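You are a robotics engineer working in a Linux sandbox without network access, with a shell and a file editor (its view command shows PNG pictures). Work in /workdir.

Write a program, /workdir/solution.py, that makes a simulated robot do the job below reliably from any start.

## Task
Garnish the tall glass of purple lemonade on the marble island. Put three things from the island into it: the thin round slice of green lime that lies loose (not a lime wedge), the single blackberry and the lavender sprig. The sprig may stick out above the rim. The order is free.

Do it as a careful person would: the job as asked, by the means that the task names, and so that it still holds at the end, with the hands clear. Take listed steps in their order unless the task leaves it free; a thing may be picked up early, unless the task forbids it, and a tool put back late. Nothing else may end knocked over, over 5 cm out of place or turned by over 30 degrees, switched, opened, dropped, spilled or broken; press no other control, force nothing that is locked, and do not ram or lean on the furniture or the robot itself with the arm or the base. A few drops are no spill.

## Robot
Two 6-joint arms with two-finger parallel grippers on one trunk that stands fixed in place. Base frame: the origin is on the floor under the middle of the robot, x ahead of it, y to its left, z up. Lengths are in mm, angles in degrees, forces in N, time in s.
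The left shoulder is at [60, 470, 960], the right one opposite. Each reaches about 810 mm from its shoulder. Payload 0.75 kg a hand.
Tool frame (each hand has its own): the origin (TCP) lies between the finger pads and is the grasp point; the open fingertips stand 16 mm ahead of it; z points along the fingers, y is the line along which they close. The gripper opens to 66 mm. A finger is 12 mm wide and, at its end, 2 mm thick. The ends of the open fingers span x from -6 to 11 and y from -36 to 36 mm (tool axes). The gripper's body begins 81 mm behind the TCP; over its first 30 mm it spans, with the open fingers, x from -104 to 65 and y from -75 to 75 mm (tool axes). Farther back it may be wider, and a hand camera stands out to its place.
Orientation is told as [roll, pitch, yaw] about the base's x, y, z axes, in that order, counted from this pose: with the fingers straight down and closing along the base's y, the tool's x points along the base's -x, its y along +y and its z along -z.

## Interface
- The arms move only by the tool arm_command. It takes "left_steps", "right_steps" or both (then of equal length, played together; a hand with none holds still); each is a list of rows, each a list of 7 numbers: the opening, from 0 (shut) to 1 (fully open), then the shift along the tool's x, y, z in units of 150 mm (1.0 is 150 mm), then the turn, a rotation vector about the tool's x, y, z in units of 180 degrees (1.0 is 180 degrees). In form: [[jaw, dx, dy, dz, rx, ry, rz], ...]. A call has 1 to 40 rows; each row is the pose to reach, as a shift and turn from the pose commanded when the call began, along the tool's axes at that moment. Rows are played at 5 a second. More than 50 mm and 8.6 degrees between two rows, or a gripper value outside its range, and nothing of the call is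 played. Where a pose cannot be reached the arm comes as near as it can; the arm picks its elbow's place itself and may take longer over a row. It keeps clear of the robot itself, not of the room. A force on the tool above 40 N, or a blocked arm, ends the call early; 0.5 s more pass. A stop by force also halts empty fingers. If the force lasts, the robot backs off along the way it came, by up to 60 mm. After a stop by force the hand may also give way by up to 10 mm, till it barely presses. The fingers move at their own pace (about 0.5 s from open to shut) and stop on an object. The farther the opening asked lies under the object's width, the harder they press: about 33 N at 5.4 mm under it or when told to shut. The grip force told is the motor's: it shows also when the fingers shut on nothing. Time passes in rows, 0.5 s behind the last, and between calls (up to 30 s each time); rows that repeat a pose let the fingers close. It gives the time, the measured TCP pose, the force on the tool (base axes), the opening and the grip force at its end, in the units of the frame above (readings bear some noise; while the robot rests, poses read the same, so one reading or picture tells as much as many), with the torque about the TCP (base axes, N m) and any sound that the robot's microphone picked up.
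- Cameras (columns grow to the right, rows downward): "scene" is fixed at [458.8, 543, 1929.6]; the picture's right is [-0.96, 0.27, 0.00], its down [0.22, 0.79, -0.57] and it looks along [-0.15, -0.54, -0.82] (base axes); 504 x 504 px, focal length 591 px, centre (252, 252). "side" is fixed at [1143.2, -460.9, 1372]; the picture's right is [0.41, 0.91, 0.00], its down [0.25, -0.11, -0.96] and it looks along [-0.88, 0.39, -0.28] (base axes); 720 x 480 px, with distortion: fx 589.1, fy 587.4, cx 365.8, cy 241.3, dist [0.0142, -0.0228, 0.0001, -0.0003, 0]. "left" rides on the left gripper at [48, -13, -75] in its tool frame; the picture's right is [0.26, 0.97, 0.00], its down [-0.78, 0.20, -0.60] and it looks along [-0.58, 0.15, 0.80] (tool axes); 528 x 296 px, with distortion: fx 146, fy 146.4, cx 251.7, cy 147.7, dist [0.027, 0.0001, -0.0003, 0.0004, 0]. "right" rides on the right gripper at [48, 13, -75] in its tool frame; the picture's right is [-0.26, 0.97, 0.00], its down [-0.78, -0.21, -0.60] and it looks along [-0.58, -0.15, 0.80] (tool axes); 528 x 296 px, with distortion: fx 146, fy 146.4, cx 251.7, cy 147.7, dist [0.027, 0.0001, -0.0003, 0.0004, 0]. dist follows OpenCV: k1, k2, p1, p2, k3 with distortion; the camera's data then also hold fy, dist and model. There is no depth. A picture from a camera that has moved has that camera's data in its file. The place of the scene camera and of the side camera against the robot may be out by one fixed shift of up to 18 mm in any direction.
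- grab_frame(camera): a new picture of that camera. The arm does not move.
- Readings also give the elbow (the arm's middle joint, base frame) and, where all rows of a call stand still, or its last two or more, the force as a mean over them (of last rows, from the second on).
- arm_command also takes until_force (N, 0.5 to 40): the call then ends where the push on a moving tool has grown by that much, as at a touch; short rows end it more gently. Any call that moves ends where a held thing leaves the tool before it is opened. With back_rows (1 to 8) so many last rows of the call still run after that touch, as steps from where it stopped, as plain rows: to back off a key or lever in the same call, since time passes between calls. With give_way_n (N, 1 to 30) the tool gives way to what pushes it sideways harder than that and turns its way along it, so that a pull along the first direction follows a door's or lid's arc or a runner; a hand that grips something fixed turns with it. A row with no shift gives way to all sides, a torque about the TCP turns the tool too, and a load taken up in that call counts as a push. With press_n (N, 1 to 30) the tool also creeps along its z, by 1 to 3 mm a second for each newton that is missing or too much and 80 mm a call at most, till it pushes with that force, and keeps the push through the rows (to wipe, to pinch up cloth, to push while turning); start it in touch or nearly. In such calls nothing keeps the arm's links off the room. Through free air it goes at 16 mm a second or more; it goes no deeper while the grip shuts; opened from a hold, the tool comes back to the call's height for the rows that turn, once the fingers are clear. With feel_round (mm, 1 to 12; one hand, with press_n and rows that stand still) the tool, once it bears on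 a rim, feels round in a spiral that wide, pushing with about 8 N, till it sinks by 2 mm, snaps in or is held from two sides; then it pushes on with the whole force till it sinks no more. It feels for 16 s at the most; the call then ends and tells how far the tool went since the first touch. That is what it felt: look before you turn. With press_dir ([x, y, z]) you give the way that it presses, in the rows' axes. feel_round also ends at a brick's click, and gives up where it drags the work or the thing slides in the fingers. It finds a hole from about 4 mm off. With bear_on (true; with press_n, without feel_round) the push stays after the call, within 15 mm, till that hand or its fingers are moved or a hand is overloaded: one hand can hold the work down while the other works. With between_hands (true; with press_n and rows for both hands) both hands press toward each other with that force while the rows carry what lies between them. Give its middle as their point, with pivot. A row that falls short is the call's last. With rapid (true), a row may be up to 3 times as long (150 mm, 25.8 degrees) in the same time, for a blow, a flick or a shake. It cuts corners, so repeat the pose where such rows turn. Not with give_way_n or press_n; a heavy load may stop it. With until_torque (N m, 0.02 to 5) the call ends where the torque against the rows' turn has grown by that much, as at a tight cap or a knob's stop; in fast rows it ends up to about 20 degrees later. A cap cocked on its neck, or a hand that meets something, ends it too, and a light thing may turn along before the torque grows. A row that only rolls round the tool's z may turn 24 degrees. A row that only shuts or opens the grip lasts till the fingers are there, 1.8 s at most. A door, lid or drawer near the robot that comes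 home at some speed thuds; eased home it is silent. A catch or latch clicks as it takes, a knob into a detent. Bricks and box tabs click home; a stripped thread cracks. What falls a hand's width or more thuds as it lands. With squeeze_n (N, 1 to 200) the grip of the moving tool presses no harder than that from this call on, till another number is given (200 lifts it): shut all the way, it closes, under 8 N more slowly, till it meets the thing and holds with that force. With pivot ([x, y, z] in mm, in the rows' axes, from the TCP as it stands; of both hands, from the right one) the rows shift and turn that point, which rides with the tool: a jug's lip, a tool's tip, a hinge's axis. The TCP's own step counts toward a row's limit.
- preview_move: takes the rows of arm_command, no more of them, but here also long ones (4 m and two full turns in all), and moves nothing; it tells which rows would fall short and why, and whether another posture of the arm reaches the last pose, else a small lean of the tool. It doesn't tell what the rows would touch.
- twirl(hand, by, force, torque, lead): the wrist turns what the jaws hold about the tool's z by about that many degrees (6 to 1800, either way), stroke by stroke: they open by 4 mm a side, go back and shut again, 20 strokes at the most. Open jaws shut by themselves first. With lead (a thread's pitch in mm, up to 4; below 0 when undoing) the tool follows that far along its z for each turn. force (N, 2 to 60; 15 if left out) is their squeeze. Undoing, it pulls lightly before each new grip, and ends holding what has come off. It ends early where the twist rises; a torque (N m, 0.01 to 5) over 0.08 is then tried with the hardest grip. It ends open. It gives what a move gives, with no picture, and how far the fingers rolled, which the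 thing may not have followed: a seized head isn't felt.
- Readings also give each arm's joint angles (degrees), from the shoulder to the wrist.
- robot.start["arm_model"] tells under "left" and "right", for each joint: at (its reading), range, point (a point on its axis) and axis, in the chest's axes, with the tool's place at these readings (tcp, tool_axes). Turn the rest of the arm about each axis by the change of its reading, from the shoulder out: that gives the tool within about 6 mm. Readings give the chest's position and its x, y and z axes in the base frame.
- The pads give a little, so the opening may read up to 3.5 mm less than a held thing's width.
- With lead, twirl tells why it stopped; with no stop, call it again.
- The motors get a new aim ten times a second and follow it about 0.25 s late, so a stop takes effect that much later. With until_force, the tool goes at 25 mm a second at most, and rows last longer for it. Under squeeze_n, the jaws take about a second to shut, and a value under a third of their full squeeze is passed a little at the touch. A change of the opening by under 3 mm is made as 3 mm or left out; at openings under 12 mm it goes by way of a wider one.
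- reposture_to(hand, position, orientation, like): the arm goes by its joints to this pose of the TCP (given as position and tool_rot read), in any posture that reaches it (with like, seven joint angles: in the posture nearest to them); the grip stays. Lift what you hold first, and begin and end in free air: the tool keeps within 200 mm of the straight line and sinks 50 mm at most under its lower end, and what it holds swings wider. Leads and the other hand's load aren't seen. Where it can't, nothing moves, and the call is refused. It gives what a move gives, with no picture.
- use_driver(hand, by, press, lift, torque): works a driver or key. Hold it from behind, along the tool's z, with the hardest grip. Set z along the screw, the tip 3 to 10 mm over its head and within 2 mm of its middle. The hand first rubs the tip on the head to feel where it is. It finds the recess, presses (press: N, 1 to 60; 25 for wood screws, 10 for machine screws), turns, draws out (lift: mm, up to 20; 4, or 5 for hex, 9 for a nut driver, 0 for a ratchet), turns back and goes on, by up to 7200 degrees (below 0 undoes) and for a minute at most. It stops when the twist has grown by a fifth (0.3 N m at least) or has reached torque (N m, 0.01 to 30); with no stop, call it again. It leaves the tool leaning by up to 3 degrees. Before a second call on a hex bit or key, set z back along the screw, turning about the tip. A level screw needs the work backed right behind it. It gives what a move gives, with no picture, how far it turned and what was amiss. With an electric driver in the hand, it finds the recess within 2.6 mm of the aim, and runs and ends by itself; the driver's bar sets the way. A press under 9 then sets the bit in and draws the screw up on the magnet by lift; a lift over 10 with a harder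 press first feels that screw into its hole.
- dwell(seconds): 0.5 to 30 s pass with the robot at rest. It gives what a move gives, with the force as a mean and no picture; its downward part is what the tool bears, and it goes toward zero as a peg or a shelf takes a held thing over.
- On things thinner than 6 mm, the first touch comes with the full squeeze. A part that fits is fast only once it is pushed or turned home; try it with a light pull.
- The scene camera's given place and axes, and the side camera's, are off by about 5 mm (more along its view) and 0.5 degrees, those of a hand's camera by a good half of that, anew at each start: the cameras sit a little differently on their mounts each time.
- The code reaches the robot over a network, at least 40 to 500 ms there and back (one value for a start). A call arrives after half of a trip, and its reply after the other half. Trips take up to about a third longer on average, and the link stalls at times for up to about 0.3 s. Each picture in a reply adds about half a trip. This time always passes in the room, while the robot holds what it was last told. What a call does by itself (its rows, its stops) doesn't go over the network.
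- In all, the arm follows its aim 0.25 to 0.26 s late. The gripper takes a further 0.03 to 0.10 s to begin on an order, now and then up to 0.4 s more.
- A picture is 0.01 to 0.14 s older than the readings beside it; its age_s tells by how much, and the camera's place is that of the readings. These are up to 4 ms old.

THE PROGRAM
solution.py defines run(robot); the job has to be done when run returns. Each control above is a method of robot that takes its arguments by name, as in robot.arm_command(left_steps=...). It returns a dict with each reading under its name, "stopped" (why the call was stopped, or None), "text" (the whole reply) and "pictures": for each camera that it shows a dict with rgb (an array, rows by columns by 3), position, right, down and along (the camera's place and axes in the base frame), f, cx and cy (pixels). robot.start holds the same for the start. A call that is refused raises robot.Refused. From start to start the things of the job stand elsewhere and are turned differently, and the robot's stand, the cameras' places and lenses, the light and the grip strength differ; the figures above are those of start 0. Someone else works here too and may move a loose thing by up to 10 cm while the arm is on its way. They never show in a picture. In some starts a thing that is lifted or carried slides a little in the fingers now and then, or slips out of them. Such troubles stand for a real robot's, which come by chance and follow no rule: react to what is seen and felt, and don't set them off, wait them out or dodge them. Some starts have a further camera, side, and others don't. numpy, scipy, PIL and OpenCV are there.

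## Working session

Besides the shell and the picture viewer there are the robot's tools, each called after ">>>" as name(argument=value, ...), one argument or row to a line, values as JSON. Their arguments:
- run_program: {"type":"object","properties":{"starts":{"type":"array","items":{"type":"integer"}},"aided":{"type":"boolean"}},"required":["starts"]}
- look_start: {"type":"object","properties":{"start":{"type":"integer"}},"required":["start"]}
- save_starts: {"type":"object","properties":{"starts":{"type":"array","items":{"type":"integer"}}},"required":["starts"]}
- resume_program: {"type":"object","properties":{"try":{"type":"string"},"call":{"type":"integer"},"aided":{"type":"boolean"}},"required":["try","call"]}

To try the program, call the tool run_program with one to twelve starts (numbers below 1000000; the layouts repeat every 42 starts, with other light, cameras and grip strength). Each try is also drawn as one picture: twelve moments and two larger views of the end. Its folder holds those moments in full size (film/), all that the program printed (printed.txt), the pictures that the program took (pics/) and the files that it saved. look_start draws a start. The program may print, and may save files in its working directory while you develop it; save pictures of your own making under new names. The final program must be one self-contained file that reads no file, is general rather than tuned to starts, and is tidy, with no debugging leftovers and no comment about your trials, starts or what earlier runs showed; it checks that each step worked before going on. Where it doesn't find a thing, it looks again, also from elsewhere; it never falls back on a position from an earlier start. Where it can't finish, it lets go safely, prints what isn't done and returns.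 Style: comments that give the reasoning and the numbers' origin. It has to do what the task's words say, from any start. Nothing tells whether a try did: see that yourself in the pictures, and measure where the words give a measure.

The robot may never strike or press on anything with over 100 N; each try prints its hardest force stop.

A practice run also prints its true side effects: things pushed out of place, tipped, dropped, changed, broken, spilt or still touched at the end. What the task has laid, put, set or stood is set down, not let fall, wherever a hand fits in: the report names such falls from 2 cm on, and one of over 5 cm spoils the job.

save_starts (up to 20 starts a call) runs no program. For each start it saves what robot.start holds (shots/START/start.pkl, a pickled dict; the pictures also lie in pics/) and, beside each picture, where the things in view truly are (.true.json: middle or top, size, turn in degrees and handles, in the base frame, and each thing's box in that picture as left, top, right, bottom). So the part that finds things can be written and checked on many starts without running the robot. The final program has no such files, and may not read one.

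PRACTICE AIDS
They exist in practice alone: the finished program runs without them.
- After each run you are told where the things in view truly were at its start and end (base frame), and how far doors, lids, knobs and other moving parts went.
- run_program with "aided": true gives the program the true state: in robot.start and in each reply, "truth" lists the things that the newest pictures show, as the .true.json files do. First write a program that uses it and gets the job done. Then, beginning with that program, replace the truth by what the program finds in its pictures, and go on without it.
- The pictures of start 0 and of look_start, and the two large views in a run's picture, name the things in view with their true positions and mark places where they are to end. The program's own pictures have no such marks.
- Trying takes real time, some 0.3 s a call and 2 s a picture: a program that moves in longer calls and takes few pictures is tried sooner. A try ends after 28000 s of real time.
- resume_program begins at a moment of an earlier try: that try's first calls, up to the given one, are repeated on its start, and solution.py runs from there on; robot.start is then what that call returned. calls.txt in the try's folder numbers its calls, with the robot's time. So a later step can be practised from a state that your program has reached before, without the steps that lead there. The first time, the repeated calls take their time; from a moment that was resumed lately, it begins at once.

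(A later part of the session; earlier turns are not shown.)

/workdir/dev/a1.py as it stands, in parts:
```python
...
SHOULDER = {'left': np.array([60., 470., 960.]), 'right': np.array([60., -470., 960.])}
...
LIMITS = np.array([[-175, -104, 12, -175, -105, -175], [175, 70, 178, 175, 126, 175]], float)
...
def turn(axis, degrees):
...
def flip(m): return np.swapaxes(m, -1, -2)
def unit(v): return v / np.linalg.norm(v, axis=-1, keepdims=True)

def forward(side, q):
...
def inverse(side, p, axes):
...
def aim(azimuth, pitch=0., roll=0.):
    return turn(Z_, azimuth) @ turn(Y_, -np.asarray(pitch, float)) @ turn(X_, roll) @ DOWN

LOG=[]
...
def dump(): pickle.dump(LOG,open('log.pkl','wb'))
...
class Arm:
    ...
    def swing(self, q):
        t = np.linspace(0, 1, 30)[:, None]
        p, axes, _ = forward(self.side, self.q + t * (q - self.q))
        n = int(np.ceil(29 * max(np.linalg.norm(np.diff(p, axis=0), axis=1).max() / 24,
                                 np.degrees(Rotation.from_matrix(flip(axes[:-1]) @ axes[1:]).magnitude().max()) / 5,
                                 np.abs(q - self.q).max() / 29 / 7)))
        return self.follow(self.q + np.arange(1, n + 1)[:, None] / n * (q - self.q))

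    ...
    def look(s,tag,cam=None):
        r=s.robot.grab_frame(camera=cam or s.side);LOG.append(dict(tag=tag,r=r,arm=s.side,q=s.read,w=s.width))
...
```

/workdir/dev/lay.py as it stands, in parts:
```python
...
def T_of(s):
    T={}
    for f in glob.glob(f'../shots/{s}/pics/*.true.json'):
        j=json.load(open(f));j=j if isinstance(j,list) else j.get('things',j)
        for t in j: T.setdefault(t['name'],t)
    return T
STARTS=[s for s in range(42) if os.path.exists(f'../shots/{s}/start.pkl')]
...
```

View /workdir/m1.png

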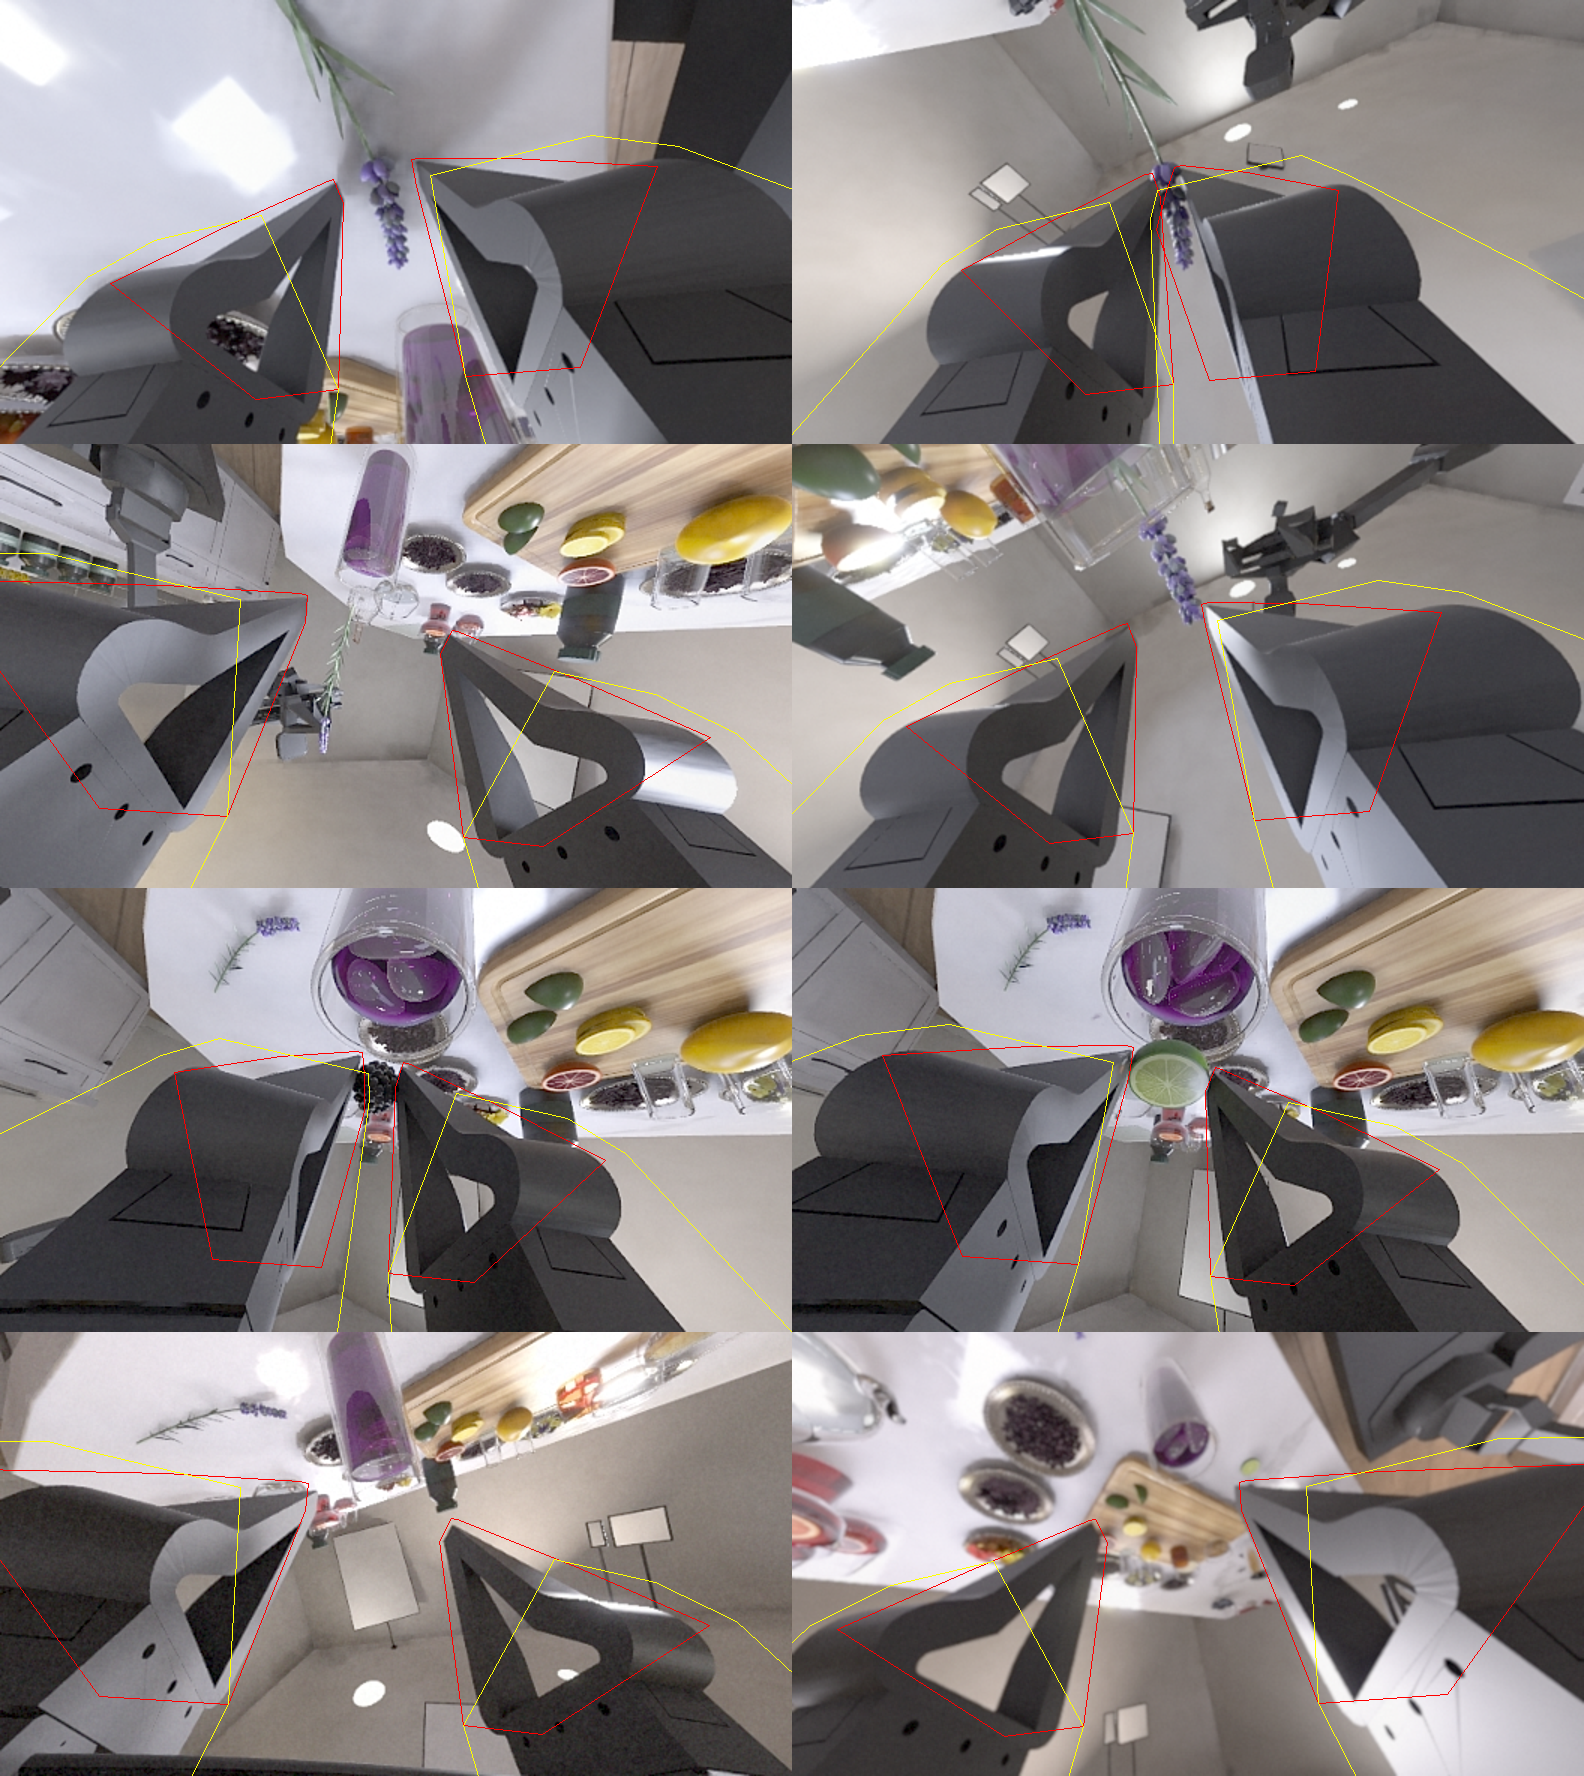

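```bash
cd /workdir/dev; cat > des.py <<'E'
exec(open('a1.py').read())
from lay import T_of,STARTS
np.set_printoptions(precision=2,suppress=True,linewidth=170)
rng=np.random.default_rng(0)
def cam(side):
    s=1 if side=='left' else -1
    M=np.array([[.26*s,.97,0],[-.78,.2*s,-.6],[-.58,.15*s,.8]]).T;u,_,v=np.linalg.svd(M);return np.array([48,-13*s,-75.]),u@v
def mask(side,w=66):
    ct,Rt=cam(side);M=np.zeros((296,528),np.uint8)
    for s in(-1,1):
        P=np.array([(x,s*(w/2+y),z) for x,y,z in[(-3,0,17),(10,0,17),(10,3,17),(24,26,-30),(27,27,-47),(-28,0,-80),(20,44,-78)]],float)
        Y=(P-ct)@Rt;uv=Y[:,:2]/np.maximum(Y[:,2:],3)*146+[251.7,147.7]
        cv2.fillConvexPoly(M,cv2.convexHull(uv.astype(np.int32)),1)
    M[:1]=M[-1:]=1;M[:,:1]=M[:,-1:]=1
    return cv2.distanceTransform(1-M,cv2.DIST_L2,3)
MK={s:mask(s) for s in('left','right')}
def campose(side,q,x):
    p,R,e=forward(side,q+x[:6]);ct,Rt=cam(side)
    return p+R@(ct+x[6:9]),R@Rotation.from_rotvec(x[9:12],degrees=True).as_matrix()@Rt
def see(side,q,X,r):
    c,R=campose(side,q,np.zeros(12));Y=(X-c)@R;d=np.linalg.norm(Y,axis=-1)
    uv=Y[...,:2]/np.maximum(Y[...,2:],1);uv=uv*(1+.027*np.minimum((uv**2).sum(-1,keepdims=True),9))*146+[251.7,147.7]
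    u=np.clip(uv[...,0],0,527).astype(int);v=np.clip(uv[...,1],0,295).astype(int)
    return (MK[side][v,u]>r*146/d+3)&(d<520)&((c[2]-X[...,2])/d>.4)
LM=[]
for s in STARTS:
    T=T_of(s);t=T['lavender sprig'];g=T['tall cocktail glass']['centre']
    LM.append([T['blackberry']['centre'],T['lime slice']['centre'],np.array(t['centre'])+turn(2,t['yaw'])@[70,1,-2],[g[0],g[1],1020]])
LM=np.array(LM,float);RAD=np.array([14,22,28,45]);SIG=np.array([.15,.15,.25,.35])
def occl(c,L):
    g=L[:,3,:2];out=np.zeros((len(L),4),bool)
    for k in range(3):
        t=np.linspace(0,1,30)[:,None,None];P=L[:,k]+t*(c-L[:,k]);out[:,k]=((np.linalg.norm(P[...,:2]-g,axis=-1)<50)&(P[...,2]<1075)).any(0)
    return out
def info(side,q):
    vis=see(side,q,LM,RAD)&~occl(campose(side,q,np.zeros(12))[0],LM)
    f=lambda x,L:(lambda c,R:unit((L-c)@R))(*campose(side,q,x))
    y0=f(np.zeros(12),LM);J=np.zeros((len(LM),4,3,36));o=0 if side=='left' else 12
    for k in range(12): J[...,o+k]=(f(np.eye(12)[k]*.01,LM)-y0)/.01
    for k in range(3):
        D=(f(np.zeros(12),LM+np.eye(3)[k]*.01)-y0)/.01
        for m in range(4): J[:,m,:,24+3*m+k]=D[:,m]
    J=np.degrees(J)*(vis/SIG)[...,None,None];J=J.reshape(len(LM),12,36)
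    return flip(J)@J,vis
pr=np.r_[np.tile([1.5,1.2,1.2,4,2,1.5,2,2,2.5,.3,.3,.3],2),300,300,1,300,300,.5,300,300,20,300,300,3]
# error of hand-minus-thing at grasp and release poses
G=np.zeros((len(LM),5,3,36))
for n,L in enumerate(LM):
    for i,(side,m,tilt) in enumerate((('left',0,20),('left',1,20),('left',3,35),('right',2,15),('right',3,60))):
        X=L[m]+[0,0,15 if m<3 else 65];d=X-SHOULDER[side]
        for t in range(tilt,80,5):
            q=inverse(side,X,aim(np.degrees(np.arctan2(d[1],d[0])),t))
            if np.isfinite(q).all():break
        o=0 if side=='left' else 12
        for k in range(6): G[n,i,:,o+k]=(forward(side,q+np.eye(6)[k]*.01)[0]-forward(side,q)[0])/.01
        G[n,i,:,24+3*m:27+3*m]=-np.eye(3)
def err(I):
    C=np.linalg.inv(I+np.diag(pr**-2.));return np.sqrt(np.einsum('nikp,npq,nikq->ni',G,C,G))
def cand(side):
    s=1 if side=='left' else -1
    while True:
        p=np.array([rng.integers(26,47)*10,s*rng.integers(6,43)*10,rng.integers(112,125)*10.]);a=(rng.integers(-12,13)*10.,rng.integers(-2,5)*10.,rng.integers(-4,5)*10.)
        R=aim(*a);q=inverse(side,p,R)
        if np.isfinite(q).all() and (q>LIMITS[0]+12).all() and (q<LIMITS[1]-12).all() and q[4]>25 and q[2]>35 and abs(q[3])<70 and abs(q[5])<100 and R[2,2]<-.7: return p,a,q
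if __name__=='__main__':
    gx,gy=np.meshgrid(np.arange(290,631,20),np.arange(-530,451,20));A=np.stack([gx,gy,gx*0+922],-1).reshape(-1,3).astype(float)
    C={}
    for side in('left','right'):
        C[side]=[]
        for k in range(700):
            p,a,q=cand(side);I,vis=info(side,q);C[side].append((p,a,q,I,vis,see(side,q,A,20)))
    def cost(S):
        e=err(sum(c[3] for c in S));cov=sum(c[5].astype(int) for c in S);v=sum(c[4].astype(int) for c in S)
        return np.sqrt((e**2*[1,1,1,.6,.15]).mean())+3*np.mean(np.maximum(4-cov,0)**2)/4+np.mean(np.maximum(5-v,0)**2)*.3
    for N in(6,7):
        sides=['left']*N+['right']*N;S=[C[s][k] for k,s in enumerate(sides)]
        for it in range(3):
            for k,s in enumerate(sides):
                S[k]=min(C[s],key=lambda c:cost(S[:k]+[c]+S[k+1:]) if not any(c is o for o in S[:k]+S[k+1:]) else 1e9)
        e=err(sum(c[3] for c in S));print(N,cost(S),e.mean(0),e.max(0),np.bincount(sum(c[5].astype(int) for c in S)),sum(c[4].astype(int) for c in S).min(0))
        for s,c in zip(sides,S):print(s,c[0],c[1],c[2].round(),c[4].mean(0))
E
time python des.py
```

```text
6 3.385270813802356 [2.3  2.37 3.49 4.41 5.52] [ 3.38  3.09  4.75  8.18 13.26] [  0   7  67 190 276 169  99  60  21  11] [3 4 2 5]
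left [ 450.  420. 1150.] (np.float64(-90.0), np.float64(0.0), np.float64(0.0)) [  7.  10.  59.  -0. 111. -83.] [0.87 0.77 0.   0.72]
left [ 430.  230. 1120.] (np.float64(-90.0), np.float64(-20.0), np.float64(20.0)) [ 45.  15.  63. -28. 100. -54.] [0.62 0.62 0.08 0.82]
left [ 260.  190. 1120.] (np.float64(-60.0), np.float64(-10.0), np.float64(20.0)) [ 65.   4.  76. -20. 110.  -2.] [0.9  0.82 0.38 1.  ]
left [ 260.  360. 1160.] (np.float64(-100.0), np.float64(-10.0), np.float64(40.0)) [ 59. -42. 115. -35.  85. -49.] [0.97 0.97 0.03 0.64]
left [ 350.  360. 1200.] (np.float64(10.0), np.float64(0.0), np.float64(-40.0)) [ -4. -15.  88.  40.  99.  16.] [0.9  0.95 0.03 0.9 ]
left [ 340.   60. 1160.] (np.float64(0.0), np.float64(10.0), np.float64(-30.0)) [51. 10. 64. 12. 77. 49.] [0.46 0.46 0.59 0.36]
right [ 380.  -60. 1150.] (np.float64(10.0), np.float64(30.0), np.float64(30.0)) [50.  6. 74.  7. 58. 30.] [0.56 0.56 0.41 0.87]
right [ 260. -230. 1140.] (np.float64(80.0), np.float64(-20.0), np.float64(-20.0)) [ 65.  -2.  81. -26. 113. -26.] [0.13 0.28 0.9  0.85]
right [ 440. -390. 1140.] (np.float64(90.0), np.float64(-10.0), np.float64(-10.0)) [ 18.   3.  73. -13.  98. -75.] [0.   0.   0.69 0.59]
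right [ 280. -410. 1130.] (np.float64(-20.0), np.float64(30.0), np.float64(30.0)) [ -2. -49. 124.  22.  69.   8.] [0.   0.   0.54 0.  ]
right [ 340. -380. 1180.] (np.float64(110.0), np.float64(-20.0), np.float64(-10.0)) [ 32. -15.  85. -22. 102. -86.] [0.   0.   0.85 0.1 ]
right [ 400. -220. 1150.] (np.float64(10.0), np.float64(-10.0), np.float64(20.0)) [ 26.  17.  52.  24. 113.  27.] [0.08 0.15 0.79 0.  ]
7 2.6614584614748917 [1.87 1.94 2.63 4.08 4.73] [3.56 3.44 3.95 6.23 9.62] [  0   2  40 103 244 216 123  95  64  13] [4 5 3 6]
left [ 350.  340. 1180.] (np.float64(20.0), np.float64(0.0), np.float64(-30.0)) [  8. -17.  89.  26.  92.  32.] [0.95 0.95 0.   0.67]
left [ 300.   60. 1170.] (np.float64(-120.0), np.float64(-20.0), np.float64(40.0)) [ 75.  10.  66. -40.  85. -55.] [0.18 0.38 0.46 1.  ]
left [ 260.  360. 1160.] (np.float64(-100.0), np.float64(-10.0), np.float64(40.0)) [ 59. -42. 115. -35.  85. -49.] [0.97 0.97 0.03 0.64]
left [ 320.  130. 1130.] (np.float64(20.0), np.float64(40.0), np.float64(-20.0)) [ 69.  -4.  92. -39.  71.  88.] [0.95 0.77 0.   0.74]
left [ 410.  110. 1130.] (np.float64(30.0), np.float64(40.0), np.float64(0.0)) [ 61.  30.  42. -42. 104.  79.] [0.72 0.41 0.   0.1 ]
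left [ 440.  330. 1190.] (np.float64(-120.0), np.float64(-20.0), np.float64(10.0)) [ 30.   6.  60. -20. 103. -98.] [0.82 0.95 0.03 0.72]
left [ 450.  200. 1230.] (np.float64(10.0), np.float64(-10.0), np.float64(-40.0)) [ 19.  22.  35.  40. 104.  50.] [0.72 0.64 0.13 1.  ]
right [ 270.  -80. 1180.] (np.float64(10.0), np.float64(30.0), np.float64(20.0)) [ 67.  -3.  78. -13.  72.  52.] [0.54 0.62 0.62 0.87]
right [ 340. -380. 1180.] (np.float64(110.0), np.float64(-20.0), np.float64(-10.0)) [ 32. -15.  85. -22. 102. -86.] [0.   0.   0.85 0.1 ]
right [ 290. -250. 1150.] (np.float64(60.0), np.float64(-10.0), np.float64(-30.0)) [ 62.  -4.  83. -32. 109.  -9.] [0.03 0.05 0.85 0.82]
right [ 290. -400. 1130.] (np.float64(0.0), np.float64(10.0), np.float64(10.0)) [ 10. -29. 105.   8.  92.  10.] [0.   0.   0.62 0.  ]
right [ 400. -220. 1150.] (np.float64(10.0), np.float64(-10.0), np.float64(20.0)) [ 26.  17.  52.  24. 113.  27.] [0.08 0.15 0.79 0.  ]
right [ 380.  -60. 1150.] (np.float64(10.0), np.float64(30.0), np.float64(30.0)) [50.  6. 74.  7. 58. 30.] [0.56 0.56 0.41 0.87]
right [ 440. -390. 1140.] (np.float64(90.0), np.float64(-10.0), np.float64(-10.0)) [ 18.   3.  73. -13.  98. -75.] [0.   0.   0.69 0.59]
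real	1m39.006s
user	1m30.233s
sys	0m8.950s
```

```bash
cd /workdir/dev; cat > des2.py <<'E'
from des import *
import itertools
gx,gy=np.meshgrid(np.arange(290,631,20),np.arange(-530,451,20));A=np.stack([gx,gy,gx*0+922],-1).reshape(-1,3).astype(float)
HP=np.array([(x,y,16) for x in(-3,10) for y in(-36,36)]+[(x,y,-81) for x in(-110,65) for y in(-75,75)],float)
low=lambda q:(lambda p,R,e:(p[...,None,2]+(R@HP.T)[...,2,:]).min())(*forward('left',q))
C=[]
while len(C)<1200:
    p,a,q=cand('left')
    if low(q)<1112 or p[1]<90 or (p[0]>420 and p[1]>300):continue
    I,v=info('left',q);I2,v2=info('right',q)
    C.append((p,a,q,I+I2,v.astype(int)+v2,see('left',q,A,20).astype(int)+see('right',q,A,20)))
def cost(S):
    e=err(sum(c[3] for c in S));cov=sum(c[5] for c in S);v=sum(c[4] for c in S)
    return np.sqrt((e**2*[1,1,1,.6,.15]).mean())+3*np.mean(np.maximum(4-cov,0)**2)/4+np.mean(np.maximum(5-v,0)**2)*.3
S=C[:8]
for it in range(3):
    for k in range(8): S[k]=min(C,key=lambda c:cost(S[:k]+[c]+S[k+1:]) if not any(c is o for o in S[:k]+S[k+1:]) else 1e9)
e=err(sum(c[3] for c in S));print(cost(S),e.mean(0),e.max(0),np.bincount(sum(c[5] for c in S)),sum(c[4] for c in S).min(0))
q0=np.array([0,-19.2,90.8,0,108.9,0]);Q=[q0]+[c[2] for c in S];t=np.linspace(0,1,20)[:,None]
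D=np.array([[np.abs(a-b).max()+np.abs(a-b)[0]+1000*(low(a+t*(b-a))<1106) for b in Q] for a in Q])
o=min(itertools.permutations(range(1,9)),key=lambda o:D[(0,)+o,o+(0,)].sum());print(D[(0,)+o,o+(0,)])
for k in o: c=S[k-1];print(tuple(int(x) for x in(*c[0],*c[1])),',#',c[2].round(),c[4].mean(0),round(low(c[2])))
E
time python des2.py
```

```text
2.585140706782165 [1.88 1.96 2.84 3.7  4.49] [2.74 2.66 3.97 6.81 7.08] [  0   1  38  92 209 113 170  99  50  23  19  34  46   6] [4 4 3 5]
[ 52.87  81.16  73.52  64.81  71.07  45.18 144.89  66.29 118.84]
(370, 400, 1170, 10, -10, -40) ,# [-11.  -7.  86.  42. 106.  13.] [1.   0.95 0.77 1.1 ] 1135
(450, 200, 1230, 10, -10, -40) ,# [ 19.  22.  35.  40. 104.  50.] [0.74 0.74 0.74 1.97] 1195
(260, 300, 1140, 50, -20, -20) ,# [ 22. -28. 106.  24.  88.  78.] [0.51 0.59 0.67 0.21] 1113
(370, 100, 1150, 50, -20, -20) ,# [43. 12. 62. 18. 85. 98.] [0.95 1.08 1.   0.77] 1123
(260, 100, 1200, -10, 40, -20) ,# [ 72. -10.  85. -24.  68.  56.] [1.23 1.21 1.08 1.92] 1173
(340, 140, 1160, 0, 20, 0) ,# [ 57.  10.  60. -17.  98.  53.] [1.13 1.18 1.18 0.33] 1142
(450, 260, 1150, -100, -20, 10) ,# [ 38.  20.  47. -24. 111. -73.] [0.72 0.85 0.74 1.87] 1128
(290, 420, 1180, -110, -20, 30) ,# [ 32. -39. 107. -23.  84. -87.] [0.92 0.82 0.74 0.23] 1149
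real	0m52.154s
user	0m47.625s
sys	0m4.694s
```

```bash
cd /workdir/dev; cat > e7.py <<'E'
SURVEY=[(370, 400, 1170, 10, -10, -40),(450, 200, 1230, 10, -10, -40),(260, 300, 1140, 50, -20, -20),(370, 100, 1150, 50, -20, -20),(260, 100, 1200, -10, 40, -20),(340, 140, 1160, 0, 20, 0),(450, 260, 1150, -100, -20, 10),(290, 420, 1180, -110, -20, 30)]
def run(robot):
    LOG.append(dict(tag='start',r=robot.start))
    for side in('left','right'):
        A=Arm(robot,side)
        for v in SURVEY:
            A.swing(inverse('left',np.array(v[:3],float),aim(*v[3:])));A.look('survey');LOG[-1]['reply']={k:v for k,v in A.reply.items() if k!='text'}
        A.swing(np.array([0,-35,100,0,100,0.]))
    dump()
E
cat a1.py e7.py > ../solution.py
```

```text
(no output)
```

>>> run_program(
  starts=[0,3,5,7,10,11,13,18,22,31,34,38],
  aided=true,
)

```text
start 0: the program ran to its end; ended at 69 s after 36 calls; force stops 0; side effects: none; picture: runs/009_start0/film.png
truly, at the start (base frame, mm): lime slice middle [439.0, 64.0, 919.0], turned 21.0 degrees; tall cocktail glass middle [446.0, -22.0, 994.0], turned 90.0 degrees; blackberry middle [472.0, 249.0, 927.0], turned -45.0 degrees; lavender sprig middle [354.0, -389.0, 898.0], turned -113.0 degrees; large shaker tin middle [365.0, 438.0, 1003.0], turned 90.0 degrees; small glass jug middle [438.0, 554.0, 948.0], turned 90.0 degrees; small shaker tin middle [596.0, 513.0, 977.0], turned 90.0 degrees; copper teapot handle middle [643.0, -498.0, 1091.0], turned to -0.0 degrees (shut -124.0, open 124.0); small glass lid middle [643.0, -498.0, 1046.0], turned 90.0 degrees; ribbed glass teapot middle [633.0, -482.0, 975.0], turned 123.0 degrees; black napkin middle [578.0, 626.0, 917.0], its own corners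 [[671.0, 560.0, 916.0], [672.0, 566.0, 917.0], [664.0, 564.0, 918.0], [664.0, 566.0, 919.0]], 26% lying open; sugar syrup cup middle [641.0, 356.0, 965.0], turned 90.0 degrees; wide glass lid middle [609.0, 616.0, 935.0], turned 90.0 degrees; long bar spoon middle [607.0, 673.0, 921.0], turned -175.0 degrees; vodka bottle middle [480.0, 843.0, 1067.0], turned 82.0 degrees; round glass teapot middle [682.0, -345.0, 961.0], turned 118.0 degrees
truly, at the end (base frame, mm): lime slice middle [439.0, 64.0, 919.0], turned 21.0 degrees; tall cocktail glass middle [446.0, -22.0, 994.0], turned 90.0 degrees; blackberry middle [472.0, 249.0, 927.0], turned -45.0 degrees; lavender sprig middle [354.0, -389.0, 898.0], turned -113.0 degrees; large shaker tin middle [365.0, 438.0, 1003.0], turned 90.0 degrees; small glass jug middle [438.0, 554.0, 948.0], turned 90.0 degrees; small shaker tin middle [596.0, 513.0, 977.0], turned 90.0 degrees; copper teapot handle middle [643.0, -498.0, 1091.0], turned to -0.0 degrees (shut -124.0, open 124.0); small glass lid middle [643.0, -498.0, 1046.0], turned 90.0 degrees; ribbed glass teapot middle [633.0, -482.0, 975.0], turned 123.0 degrees; black napkin middle [578.0, 626.0, 917.0], its own corners [[671.0, 560.0, 916.0], [672.0, 566.0, 917.0], [664.0, 564.0, 918.0], [664.0, 566.0, 919.0]], 26% lying open
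truly, parts that move: copper teapot handle turns from -124 (shut) to 124 (open) degrees: -0 at the start, -0 to -0 on the way, -0 at the end; island linen drawer slides from 0 (shut) to 400 (open) mm: 0 at the start, 0 to 0 on the way, 0 at the end

start 3: the program ran to its end; ended at 77 s after 36 calls; force stops 0; side effects: none; picture: runs/009_start3/film.png
truly, at the start (base frame, mm): lime slice middle [411.0, 124.0, 919.0], turned 35.0 degrees; tall cocktail glass middle [496.0, 78.0, 994.0], turned 90.0 degrees; blackberry middle [431.0, 210.0, 927.0], turned -163.0 degrees; lavender sprig middle [452.0, -332.0, 927.0], turned -67.0 degrees; large shaker tin middle [415.0, 538.0, 1003.0], turned 90.0 degrees; copper teapot handle middle [693.0, -398.0, 1091.0], turned to -0.0 degrees (shut -124.0, open 124.0); small glass lid middle [693.0, -398.0, 1046.0], turned 90.0 degrees; small shaker tin middle [646.0, 613.0, 977.0], turned 90.0 degrees; ice cube middle [477.0, 88.0, 1041.0], turned -120.0 degrees; sugar syrup cup middle [691.0, 456.0, 965.0], turned 90.0 degrees; ribbed glass teapot middle [683.0, -382.0, 975.0], turned 123.0 degrees
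truly, at the end (base frame, mm): lime slice middle [411.0, 124.0, 919.0], turned 35.0 degrees; tall cocktail glass middle [496.0, 78.0, 994.0], turned 90.0 degrees; blackberry middle [431.0, 210.0, 927.0], turned -163.0 degrees; lavender sprig middle [452.0, -332.0, 927.0], turned -67.0 degrees; large shaker tin middle [415.0, 538.0, 1003.0], turned 90.0 degrees; copper teapot handle middle [693.0, -398.0, 1091.0], turned to -0.0 degrees (shut -124.0, open 124.0)
truly, parts that move: copper teapot handle turns from -124 (shut) to 124 (open) degrees: -0 at the start, -0 to -0 on the way, -0 at the end

start 5: the program ran to its end; ended at 77 s after 36 calls; force stops 0; side effects: none; picture: runs/009_start5/film.png
truly, at the start (base frame, mm): lime slice middle [318.0, 149.0, 919.0], turned 2.0 degrees; tall cocktail glass middle [396.0, 28.0, 994.0], turned 90.0 degrees; blackberry middle [403.0, 333.0, 927.0], turned 122.0 degrees; lavender sprig middle [302.0, -294.0, 927.0], turned -89.0 degrees; large shaker tin middle [403.0, 507.0, 954.0], turned 127.0 degrees; small glass jug middle [388.0, 606.0, 948.0], turned 90.0 degrees; copper teapot handle middle [593.0, -448.0, 1091.0], turned to -0.0 degrees (shut -124.0, open 124.0); small glass lid middle [593.0, -448.0, 1046.0], turned 90.0 degrees; small shaker tin middle [546.0, 563.0, 977.0], turned 90.0 degrees; ribbed glass teapot middle [583.0, -432.0, 975.0], turned 123.0 degrees; sugar syrup cup middle [591.0, 406.0, 965.0], turned 90.0 degrees; black napkin middle [528.0, 676.0, 917.0], its own corners [[621.0, 610.0, 916.0], [622.0, 616.0, 917.0], [614.0, 614.0, 918.0], [614.0, 616.0, 919.0]], 26% lying open; wide glass lid middle [559.0, 666.0, 935.0], turned 90.0 degrees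; long bar spoon middle [557.0, 723.0, 921.0], turned -175.0 degrees; round glass teapot middle [632.0, -295.0, 961.0], turned 118.0 degrees; amber glass middle [678.0, 334.0, 965.0], turned 90.0 degrees
truly, at the end (base frame, mm): lime slice middle [318.0, 149.0, 919.0], turned 2.0 degrees; tall cocktail glass middle [396.0, 28.0, 994.0], turned 90.0 degrees; blackberry middle [403.0, 333.0, 927.0], turned 122.0 degrees; lavender sprig middle [302.0, -294.0, 927.0], turned -89.0 degrees; large shaker tin middle [403.0, 507.0, 954.0], turned 127.0 degrees; small glass jug middle [388.0, 606.0, 948.0], turned 90.0 degrees; copper teapot handle middle [593.0, -448.0, 1091.0], turned to -0.0 degrees (shut -124.0, open 124.0); small shaker tin middle [546.0, 563.0, 977.0], turned 90.0 degrees; small glass lid middle [593.0, -448.0, 1046.0], turned 90.0 degrees; ribbed glass teapot middle [583.0, -432.0, 975.0], turned 123.0 degrees; sugar syrup cup middle [591.0, 406.0, 965.0], turned 90.0 degrees; black napkin middle [528.0, 676.0, 917.0], its own corners [[621.0, 610.0, 916.0], [622.0, 616.0, 917.0], [614.0, 614.0, 918.0], [614.0, 616.0, 919.0]], 26% lying open; wide glass lid middle [559.0, 666.0, 935.0], turned 90.0 degrees
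truly, parts that move: copper teapot handle turns from -124 (shut) to 124 (open) degrees: -0 at the start, -0 to -0 on the way, -0 at the end; island linen drawer slides from 0 (shut) to 400 (open) mm: 0 at the start, 0 to 0 on the way, 0 at the end

start 7: the program ran to its end; ended at 67 s after 36 calls; force stops 0; side effects: none; picture: runs/009_start7/film.png
truly, at the start (base frame, mm): lime slice middle [365.0, 109.0, 919.0], turned 41.0 degrees; tall cocktail glass middle [446.0, 28.0, 994.0], turned 90.0 degrees; blackberry middle [430.0, 340.0, 927.0], turned -13.0 degrees; lavender sprig middle [398.0, -288.0, 917.0], turned -19.0 degrees; large shaker tin middle [365.0, 488.0, 1003.0], turned 90.0 degrees; small glass jug middle [438.0, 604.0, 948.0], turned 90.0 degrees; copper teapot handle middle [643.0, -448.0, 1091.0], turned to -0.0 degrees (shut -124.0, open 124.0); small shaker tin middle [596.0, 563.0, 977.0], turned 90.0 degrees; small glass lid middle [643.0, -448.0, 1046.0], turned 90.0 degrees; ribbed glass teapot middle [633.0, -432.0, 975.0], turned 123.0 degrees; sugar syrup cup middle [641.0, 406.0, 965.0], turned 90.0 degrees; black napkin middle [578.0, 676.0, 917.0], its own corners [[671.0, 610.0, 916.0], [672.0, 616.0, 917.0], [664.0, 614.0, 918.0], [664.0, 616.0, 919.0]], 26% lying open; wide glass lid middle [609.0, 666.0, 935.0], turned 90.0 degrees; long bar spoon middle [607.0, 723.0, 921.0], turned -175.0 degrees
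truly, at the end (base frame, mm): lime slice middle [365.0, 109.0, 919.0], turned 41.0 degrees; tall cocktail glass middle [446.0, 28.0, 994.0], turned 90.0 degrees; blackberry middle [430.0, 340.0, 927.0], turned -13.0 degrees; lavender sprig middle [398.0, -288.0, 917.0], turned -19.0 degrees; large shaker tin middle [365.0, 488.0, 1003.0], turned 90.0 degrees; small glass jug middle [438.0, 604.0, 948.0], turned 90.0 degrees; copper teapot handle middle [643.0, -448.0, 1091.0], turned to -0.0 degrees (shut -124.0, open 124.0); small shaker tin middle [596.0, 563.0, 977.0], turned 90.0 degrees; small glass lid middle [643.0, -448.0, 1046.0], turned 90.0 degrees; ribbed glass teapot middle [633.0, -432.0, 975.0], turned 123.0 degrees; sugar syrup cup middle [641.0, 406.0, 965.0], turned 90.0 degrees
truly, parts that move: copper teapot handle turns from -124 (shut) to 124 (open) degrees: -0 at the start, -0 to -0 on the way, -0 at the end; island linen drawer slides from 0 (shut) to 400 (open) mm: 0 at the start, 0 to 0 on the way, 0 at the end

start 10: the program ran to its end; ended at 70 s after 36 calls; force stops 0; side effects: none; picture: runs/009_start10/film.png
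truly, at the start (base frame, mm): lime slice middle [528.0, 158.0, 919.0], turned 91.0 degrees; tall cocktail glass middle [546.0, 28.0, 994.0], turned 90.0 degrees; blackberry middle [560.0, 296.0, 927.0], turned -106.0 degrees; lavender sprig middle [504.0, -356.0, 927.0], turned -62.0 degrees; large shaker tin middle [465.0, 488.0, 1003.0], turned 90.0 degrees; small glass jug middle [538.0, 604.0, 948.0], turned 90.0 degrees; small shaker tin middle [696.0, 563.0, 977.0], turned 90.0 degrees; copper teapot handle middle [743.0, -448.0, 1091.0], turned to -0.0 degrees (shut -124.0, open 124.0)
truly, at the end (base frame, mm): lime slice middle [528.0, 158.0, 919.0], turned 91.0 degrees; tall cocktail glass middle [546.0, 28.0, 994.0], turned 90.0 degrees; blackberry middle [560.0, 296.0, 927.0], turned -106.0 degrees; lavender sprig middle [504.0, -356.0, 927.0], turned -62.0 degrees; large shaker tin middle [465.0, 488.0, 1003.0], turned 90.0 degrees; small glass jug middle [538.0, 604.0, 948.0], turned 90.0 degrees
truly, parts that move: copper teapot handle turns from -124 (shut) to 124 (open) degrees: -0 at the start, -0 to -0 on the way, -0 at the end

start 11: the program ran to its end; ended at 73 s after 36 calls; force stops 0; side effects: none; picture: runs/009_start11/film.png
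truly, at the start (base frame, mm): lime slice middle [518.0, 174.0, 919.0], turned -125.0 degrees; tall cocktail glass middle [496.0, -22.0, 994.0], turned 90.0 degrees; blackberry middle [428.0, 221.0, 927.0], turned 53.0 degrees; lavender sprig middle [564.0, -253.0, 927.0], turned 104.0 degrees; large shaker tin middle [415.0, 438.0, 1003.0], turned 90.0 degrees; small glass jug middle [488.0, 554.0, 948.0], turned 90.0 degrees; small shaker tin middle [646.0, 513.0, 977.0], turned 90.0 degrees; copper teapot handle middle [693.0, -498.0, 1091.0], turned to -0.0 degrees (shut -124.0, open 124.0); small glass lid middle [693.0, -498.0, 1046.0], turned 90.0 degrees; ribbed glass teapot middle [683.0, -482.0, 975.0], turned 123.0 degrees; black napkin middle [628.0, 626.0, 917.0], its own corners [[721.0, 560.0, 916.0], [722.0, 566.0, 917.0], [714.0, 564.0, 918.0], [714.0, 566.0, 919.0]], 26% lying open
truly, at the end (base frame, mm): lime slice middle [518.0, 174.0, 919.0], turned -125.0 degrees; tall cocktail glass middle [496.0, -22.0, 994.0], turned 90.0 degrees; blackberry middle [428.0, 221.0, 927.0], turned 53.0 degrees; lavender sprig middle [564.0, -253.0, 927.0], turned 104.0 degrees; large shaker tin middle [415.0, 438.0, 1003.0], turned 90.0 degrees; small glass jug middle [488.0, 554.0, 948.0], turned 90.0 degrees; small shaker tin middle [646.0, 513.0, 977.0], turned 90.0 degrees; copper teapot handle middle [693.0, -498.0, 1091.0], turned to -0.0 degrees (shut -124.0, open 124.0)
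truly, parts that move: copper teapot handle turns from -124 (shut) to 124 (open) degrees: -0 at the start, -0 to -0 on the way, -0 at the end; island linen drawer slides from 0 (shut) to 400 (open) mm: 0 at the start, 0 to 0 on the way, 0 at the end

start 13: the program ran to its end; ended at 78 s after 36 calls; force stops 0; side effects: none; picture: runs/009_start13/film.png
truly, at the start (base frame, mm): lime slice middle [478.0, 244.0, 919.0], turned 83.0 degrees; tall cocktail glass middle [496.0, -22.0, 994.0], turned 90.0 degrees; blackberry middle [416.0, 240.0, 927.0], turned -173.0 degrees; lavender sprig middle [458.0, -371.0, 927.0], turned -26.0 degrees; large shaker tin middle [415.0, 438.0, 1003.0], turned 90.0 degrees; small glass jug middle [488.0, 554.0, 948.0], turned 90.0 degrees; small shaker tin middle [646.0, 513.0, 977.0], turned 90.0 degrees; copper teapot handle middle [693.0, -498.0, 1091.0], turned to -0.0 degrees (shut -124.0, open 124.0); small glass lid middle [693.0, -498.0, 1046.0], turned 90.0 degrees; ribbed glass teapot middle [683.0, -482.0, 975.0], turned 123.0 degrees; black napkin middle [628.0, 626.0, 917.0], its own corners [[721.0, 560.0, 916.0], [722.0, 566.0, 917.0], [714.0, 564.0, 918.0], [714.0, 566.0, 919.0]], 26% lying open; long bar spoon middle [657.0, 673.0, 921.0], turned -175.0 degrees
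truly, at the end (base frame, mm): lime slice middle [478.0, 244.0, 919.0], turned 83.0 degrees; tall cocktail glass middle [496.0, -22.0, 994.0], turned 90.0 degrees; blackberry middle [416.0, 240.0, 927.0], turned -173.0 degrees; lavender sprig middle [458.0, -371.0, 927.0], turned -26.0 degrees; large shaker tin middle [415.0, 438.0, 1003.0], turned 90.0 degrees; small glass jug middle [488.0, 554.0, 948.0], turned 90.0 degrees; small shaker tin middle [646.0, 513.0, 977.0], turned 90.0 degrees; copper teapot handle middle [693.0, -498.0, 1091.0], turned to -0.0 degrees (shut -124.0, open 124.0)
truly, parts that move: copper teapot handle turns from -124 (shut) to 124 (open) degrees: -0 at the start, -0 to -0 on the way, -0 at the end; island linen drawer slides from 0 (shut) to 400 (open) mm: 0 at the start, 0 to 0 on the way, 0 at the end

start 18: the program ran to its end; ended at 67 s after 36 calls; force stops 0; side effects: none; picture: runs/009_start18/film.png
truly, at the start (base frame, mm): lime slice middle [324.0, 180.0, 919.0], turned 142.0 degrees; tall cocktail glass middle [396.0, 78.0, 994.0], turned 90.0 degrees; blackberry middle [378.0, 309.0, 927.0], turned -69.0 degrees; lavender sprig middle [458.0, -148.0, 927.0], turned 80.0 degrees; large shaker tin middle [315.0, 538.0, 1003.0], turned 90.0 degrees; small glass jug middle [388.0, 654.0, 948.0], turned 90.0 degrees; copper teapot handle middle [593.0, -398.0, 1091.0], turned to -0.0 degrees (shut -124.0, open 124.0); small glass lid middle [593.0, -398.0, 1046.0], turned 90.0 degrees; small shaker tin middle [546.0, 613.0, 977.0], turned 90.0 degrees; sugar syrup cup middle [591.0, 456.0, 965.0], turned 90.0 degrees; ribbed glass teapot middle [583.0, -382.0, 975.0], turned 123.0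 degrees; ice cube middle [377.0, 88.0, 1041.0], turned -120.0 degrees; ice cube middle [408.0, 84.0, 1038.0], turned 27.0 degrees; black napkin middle [528.0, 726.0, 917.0], its own corners [[621.0, 660.0, 916.0], [622.0, 666.0, 917.0], [614.0, 664.0, 918.0], [614.0, 666.0, 919.0]], 26% lying open; wide glass lid middle [559.0, 716.0, 935.0], turned 90.0 degrees; amber glass middle [678.0, 384.0, 965.0], turned 90.0 degrees
truly, at the end (base frame, mm): lime slice middle [324.0, 180.0, 919.0], turned 142.0 degrees; tall cocktail glass middle [396.0, 78.0, 994.0], turned 90.0 degrees; blackberry middle [378.0, 309.0, 927.0], turned -69.0 degrees; lavender sprig middle [458.0, -148.0, 927.0], turned 80.0 degrees; large shaker tin middle [315.0, 538.0, 1003.0], turned 90.0 degrees; copper teapot handle middle [593.0, -398.0, 1091.0], turned to -0.0 degrees (shut -124.0, open 124.0); small glass lid middle [593.0, -398.0, 1046.0], turned 90.0 degrees; sugar syrup cup middle [591.0, 456.0, 965.0], turned 90.0 degrees; ribbed glass teapot middle [583.0, -382.0, 975.0], turned 123.0 degrees; ice cube middle [377.0, 88.0, 1041.0], turned -120.0 degrees; ice cube middle [408.0, 84.0, 1038.0], turned 27.0 degrees
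truly, parts that move: copper teapot handle turns from -124 (shut) to 124 (open) degrees: -0 at the start, -0 to -0 on the way, -0 at the end

start 22: the program ran to its end; ended at 80 s after 36 calls; force stops 0; side effects: none; picture: runs/009_start22/film.png
truly, at the start (base frame, mm): lime slice middle [411.0, 31.0, 919.0], turned -168.0 degrees; tall cocktail glass middle [496.0, -22.0, 994.0], turned 90.0 degrees; blackberry middle [461.0, 50.0, 927.0], turned -5.0 degrees; lavender sprig middle [523.0, -200.0, 927.0], turned 65.0 degrees; large shaker tin middle [415.0, 438.0, 1003.0], turned 90.0 degrees; small glass jug middle [488.0, 554.0, 948.0], turned 90.0 degrees; small shaker tin middle [646.0, 513.0, 977.0], turned 90.0 degrees; copper teapot handle middle [693.0, -498.0, 1091.0], turned to -0.0 degrees (shut -124.0, open 124.0); small glass lid middle [693.0, -498.0, 1046.0], turned 90.0 degrees; ribbed glass teapot middle [683.0, -482.0, 975.0], turned 123.0 degrees; black napkin middle [628.0, 626.0, 917.0], its own corners [[721.0, 560.0, 916.0], [722.0, 566.0, 917.0], [714.0, 564.0, 918.0], [714.0, 566.0, 919.0]], 26% lying open; long bar spoon middle [657.0, 673.0, 921.0], turned -175.0 degrees
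truly, at the end (base frame, mm): lime slice middle [411.0, 31.0, 919.0], turned -168.0 degrees; tall cocktail glass middle [496.0, -22.0, 994.0], turned 90.0 degrees; blackberry middle [461.0, 50.0, 927.0], turned -5.0 degrees; lavender sprig middle [523.0, -200.0, 927.0], turned 65.0 degrees; large shaker tin middle [415.0, 438.0, 1003.0], turned 90.0 degrees; small glass jug middle [488.0, 554.0, 948.0], turned 90.0 degrees; small shaker tin middle [646.0, 513.0, 977.0], turned 90.0 degrees; copper teapot handle middle [693.0, -498.0, 1091.0], turned to -0.0 degrees (shut -124.0, open 124.0)
truly, parts that move: copper teapot handle turns from -124 (shut) to 124 (open) degrees: -0 at the start, -0 to -0 on the way, -0 at the end; island linen drawer slides from 0 (shut) to 400 (open) mm: 0 at the start, 0 to 0 on the way, 0 at the end

start 31: the program ran to its end; ended at 74 s after 36 calls; force stops 0; side effects: none; picture: runs/009_start31/film.png
truly, at the start (base frame, mm): lime slice middle [452.0, 270.0, 919.0], turned -124.0 degrees; tall cocktail glass middle [446.0, 78.0, 994.0], turned 90.0 degrees; blackberry middle [477.0, 381.0, 927.0], turned 147.0 degrees; lavender sprig middle [445.0, -20.0, 927.0], turned 145.0 degrees; large shaker tin middle [365.0, 538.0, 1003.0], turned 90.0 degrees; small glass jug middle [438.0, 654.0, 948.0], turned 90.0 degrees; copper teapot handle middle [643.0, -398.0, 1091.0], turned to -0.0 degrees (shut -124.0, open 124.0); small glass lid middle [643.0, -398.0, 1046.0], turned 90.0 degrees; small shaker tin middle [596.0, 613.0, 977.0], turned 90.0 degrees; sugar syrup cup middle [641.0, 456.0, 965.0], turned 90.0 degrees; ribbed glass teapot middle [633.0, -382.0, 975.0], turned 123.0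 degrees; ice cube middle [427.0, 88.0, 1041.0], turned -120.0 degrees; ice cube middle [458.0, 84.0, 1038.0], turned 27.0 degrees; black napkin middle [578.0, 726.0, 917.0], its own corners [[671.0, 660.0, 916.0], [672.0, 666.0, 917.0], [664.0, 664.0, 918.0], [664.0, 666.0, 919.0]], 26% lying open
truly, at the end (base frame, mm): lime slice middle [452.0, 270.0, 919.0], turned -124.0 degrees; tall cocktail glass middle [446.0, 78.0, 994.0], turned 90.0 degrees; blackberry middle [477.0, 381.0, 927.0], turned 147.0 degrees; lavender sprig middle [445.0, -20.0, 927.0], turned 145.0 degrees; large shaker tin middle [365.0, 538.0, 1003.0], turned 90.0 degrees; small glass jug middle [438.0, 654.0, 948.0], turned 90.0 degrees; copper teapot handle middle [643.0, -398.0, 1091.0], turned to -0.0 degrees (shut -124.0, open 124.0); small glass lid middle [643.0, -398.0, 1046.0], turned 90.0 degrees; small shaker tin middle [596.0, 613.0, 977.0], turned 90.0 degrees; sugar syrup cup middle [641.0, 456.0, 965.0], turned 90.0 degrees; ice cube middle [427.0, 88.0, 1041.0], turned -120.0 degrees; ribbed glass teapot middle [633.0, -382.0, 975.0], turned 123.0 degrees
truly, parts that move: copper teapot handle turns from -124 (shut) to 124 (open) degrees: -0 at the start, -0 to -0 on the way, -0 at the end; island linen drawer slides from 0 (shut) to 400 (open) mm: 0 at the start, 0 to 0 on the way, 0 at the end

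start 34: the program ran to its end; ended at 68 s after 36 calls; force stops 0; side effects: none; picture: runs/009_start34/film.png
truly, at the start (base frame, mm): lime slice middle [364.0, 162.0, 919.0], turned 42.0 degrees; tall cocktail glass middle [446.0, -22.0, 994.0], turned 90.0 degrees; blackberry middle [369.0, 278.0, 927.0], turned 108.0 degrees; lavender sprig middle [400.0, -382.0, 927.0], turned -79.0 degrees; large shaker tin middle [365.0, 438.0, 1003.0], turned 90.0 degrees; small glass jug middle [438.0, 554.0, 948.0], turned 90.0 degrees; copper teapot handle middle [643.0, -498.0, 1091.0], turned to -0.0 degrees (shut -124.0, open 124.0); small shaker tin middle [596.0, 513.0, 977.0], turned 90.0 degrees; small glass lid middle [643.0, -498.0, 1046.0], turned 90.0 degrees; ribbed glass teapot middle [633.0, -482.0, 975.0], turned 123.0 degrees; black napkin middle [578.0, 626.0, 917.0], its own corners [[671.0, 560.0, 916.0], [672.0, 566.0, 917.0], [664.0, 564.0, 918.0], [664.0, 566.0, 919.0]], 26% lying open; long bar spoon middle [607.0, 673.0, 921.0], turned -175.0 degrees; wide glass lid middle [609.0, 616.0, 935.0], turned 90.0 degrees; sugar syrup cup middle [641.0, 356.0, 965.0], turned 90.0 degrees; vodka bottle middle [480.0, 843.0, 1067.0], turned 82.0 degrees; round glass teapot middle [682.0, -345.0, 961.0], turned 118.0 degrees
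truly, at the end (base frame, mm): lime slice middle [364.0, 162.0, 919.0], turned 42.0 degrees; tall cocktail glass middle [446.0, -22.0, 994.0], turned 90.0 degrees; blackberry middle [369.0, 278.0, 927.0], turned 108.0 degrees; lavender sprig middle [400.0, -382.0, 927.0], turned -79.0 degrees; large shaker tin middle [365.0, 438.0, 1003.0], turned 90.0 degrees; small glass jug middle [438.0, 554.0, 948.0], turned 90.0 degrees; small shaker tin middle [596.0, 513.0, 977.0], turned 90.0 degrees; copper teapot handle middle [643.0, -498.0, 1091.0], turned to -0.0 degrees (shut -124.0, open 124.0); small glass lid middle [643.0, -498.0, 1046.0], turned 90.0 degrees; ribbed glass teapot middle [633.0, -482.0, 975.0], turned 123.0 degrees; black napkin middle [578.0, 626.0, 917.0], its own corners [[671.0, 560.0, 916.0], [672.0, 566.0, 917.0], [664.0, 564.0, 918.0], [664.0, 566.0, 919.0]], 26% lying open
truly, parts that move: copper teapot handle turns from -124 (shut) to 124 (open) degrees: -0 at the start, -0 to -0 on the way, -0 at the end; island linen drawer slides from 0 (shut) to 400 (open) mm: 0 at the start, 0 to 0 on the way, 0 at the end

start 38: the program ran to its end; ended at 89 s after 36 calls; force stops 0; side effects: none; picture: runs/009_start38/film.png
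truly, at the start (base frame, mm): lime slice middle [518.0, 347.0, 919.0], turned -43.0 degrees; tall cocktail glass middle [496.0, 78.0, 994.0], turned 90.0 degrees; blackberry middle [415.0, 295.0, 927.0], turned -9.0 degrees; lavender sprig middle [499.0, -183.0, 927.0], turned 141.0 degrees; large shaker tin middle [415.0, 538.0, 1003.0], turned 90.0 degrees; small glass jug middle [488.0, 654.0, 948.0], turned 90.0 degrees; copper teapot handle middle [693.0, -398.0, 1091.0], turned to -0.0 degrees (shut -124.0, open 124.0); small glass lid middle [693.0, -398.0, 1046.0], turned 90.0 degrees; small shaker tin middle [646.0, 613.0, 977.0], turned 90.0 degrees; ice cube middle [477.0, 88.0, 1041.0], turned -120.0 degrees; sugar syrup cup middle [691.0, 456.0, 965.0], turned 90.0 degrees; ribbed glass teapot middle [683.0, -382.0, 975.0], turned 123.0 degrees
truly, at the end (base frame, mm): lime slice middle [518.0, 347.0, 919.0], turned -43.0 degrees; tall cocktail glass middle [496.0, 78.0, 994.0], turned 90.0 degrees; blackberry middle [415.0, 295.0, 927.0], turned -9.0 degrees; lavender sprig middle [499.0, -183.0, 927.0], turned 141.0 degrees; large shaker tin middle [415.0, 538.0, 1003.0], turned 90.0 degrees; small glass jug middle [488.0, 654.0, 948.0], turned 90.0 degrees; copper teapot handle middle [693.0, -398.0, 1091.0], turned to -0.0 degrees (shut -124.0, open 124.0)
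truly, parts that move: copper teapot handle turns from -124 (shut) to 124 (open) degrees: -0 at the start, -0 to -0 on the way, -0 at the end; island linen drawer slides from 0 (shut) to 400 (open) mm: 0 at the start, 0 to 0 on the way, 0 at the end
```

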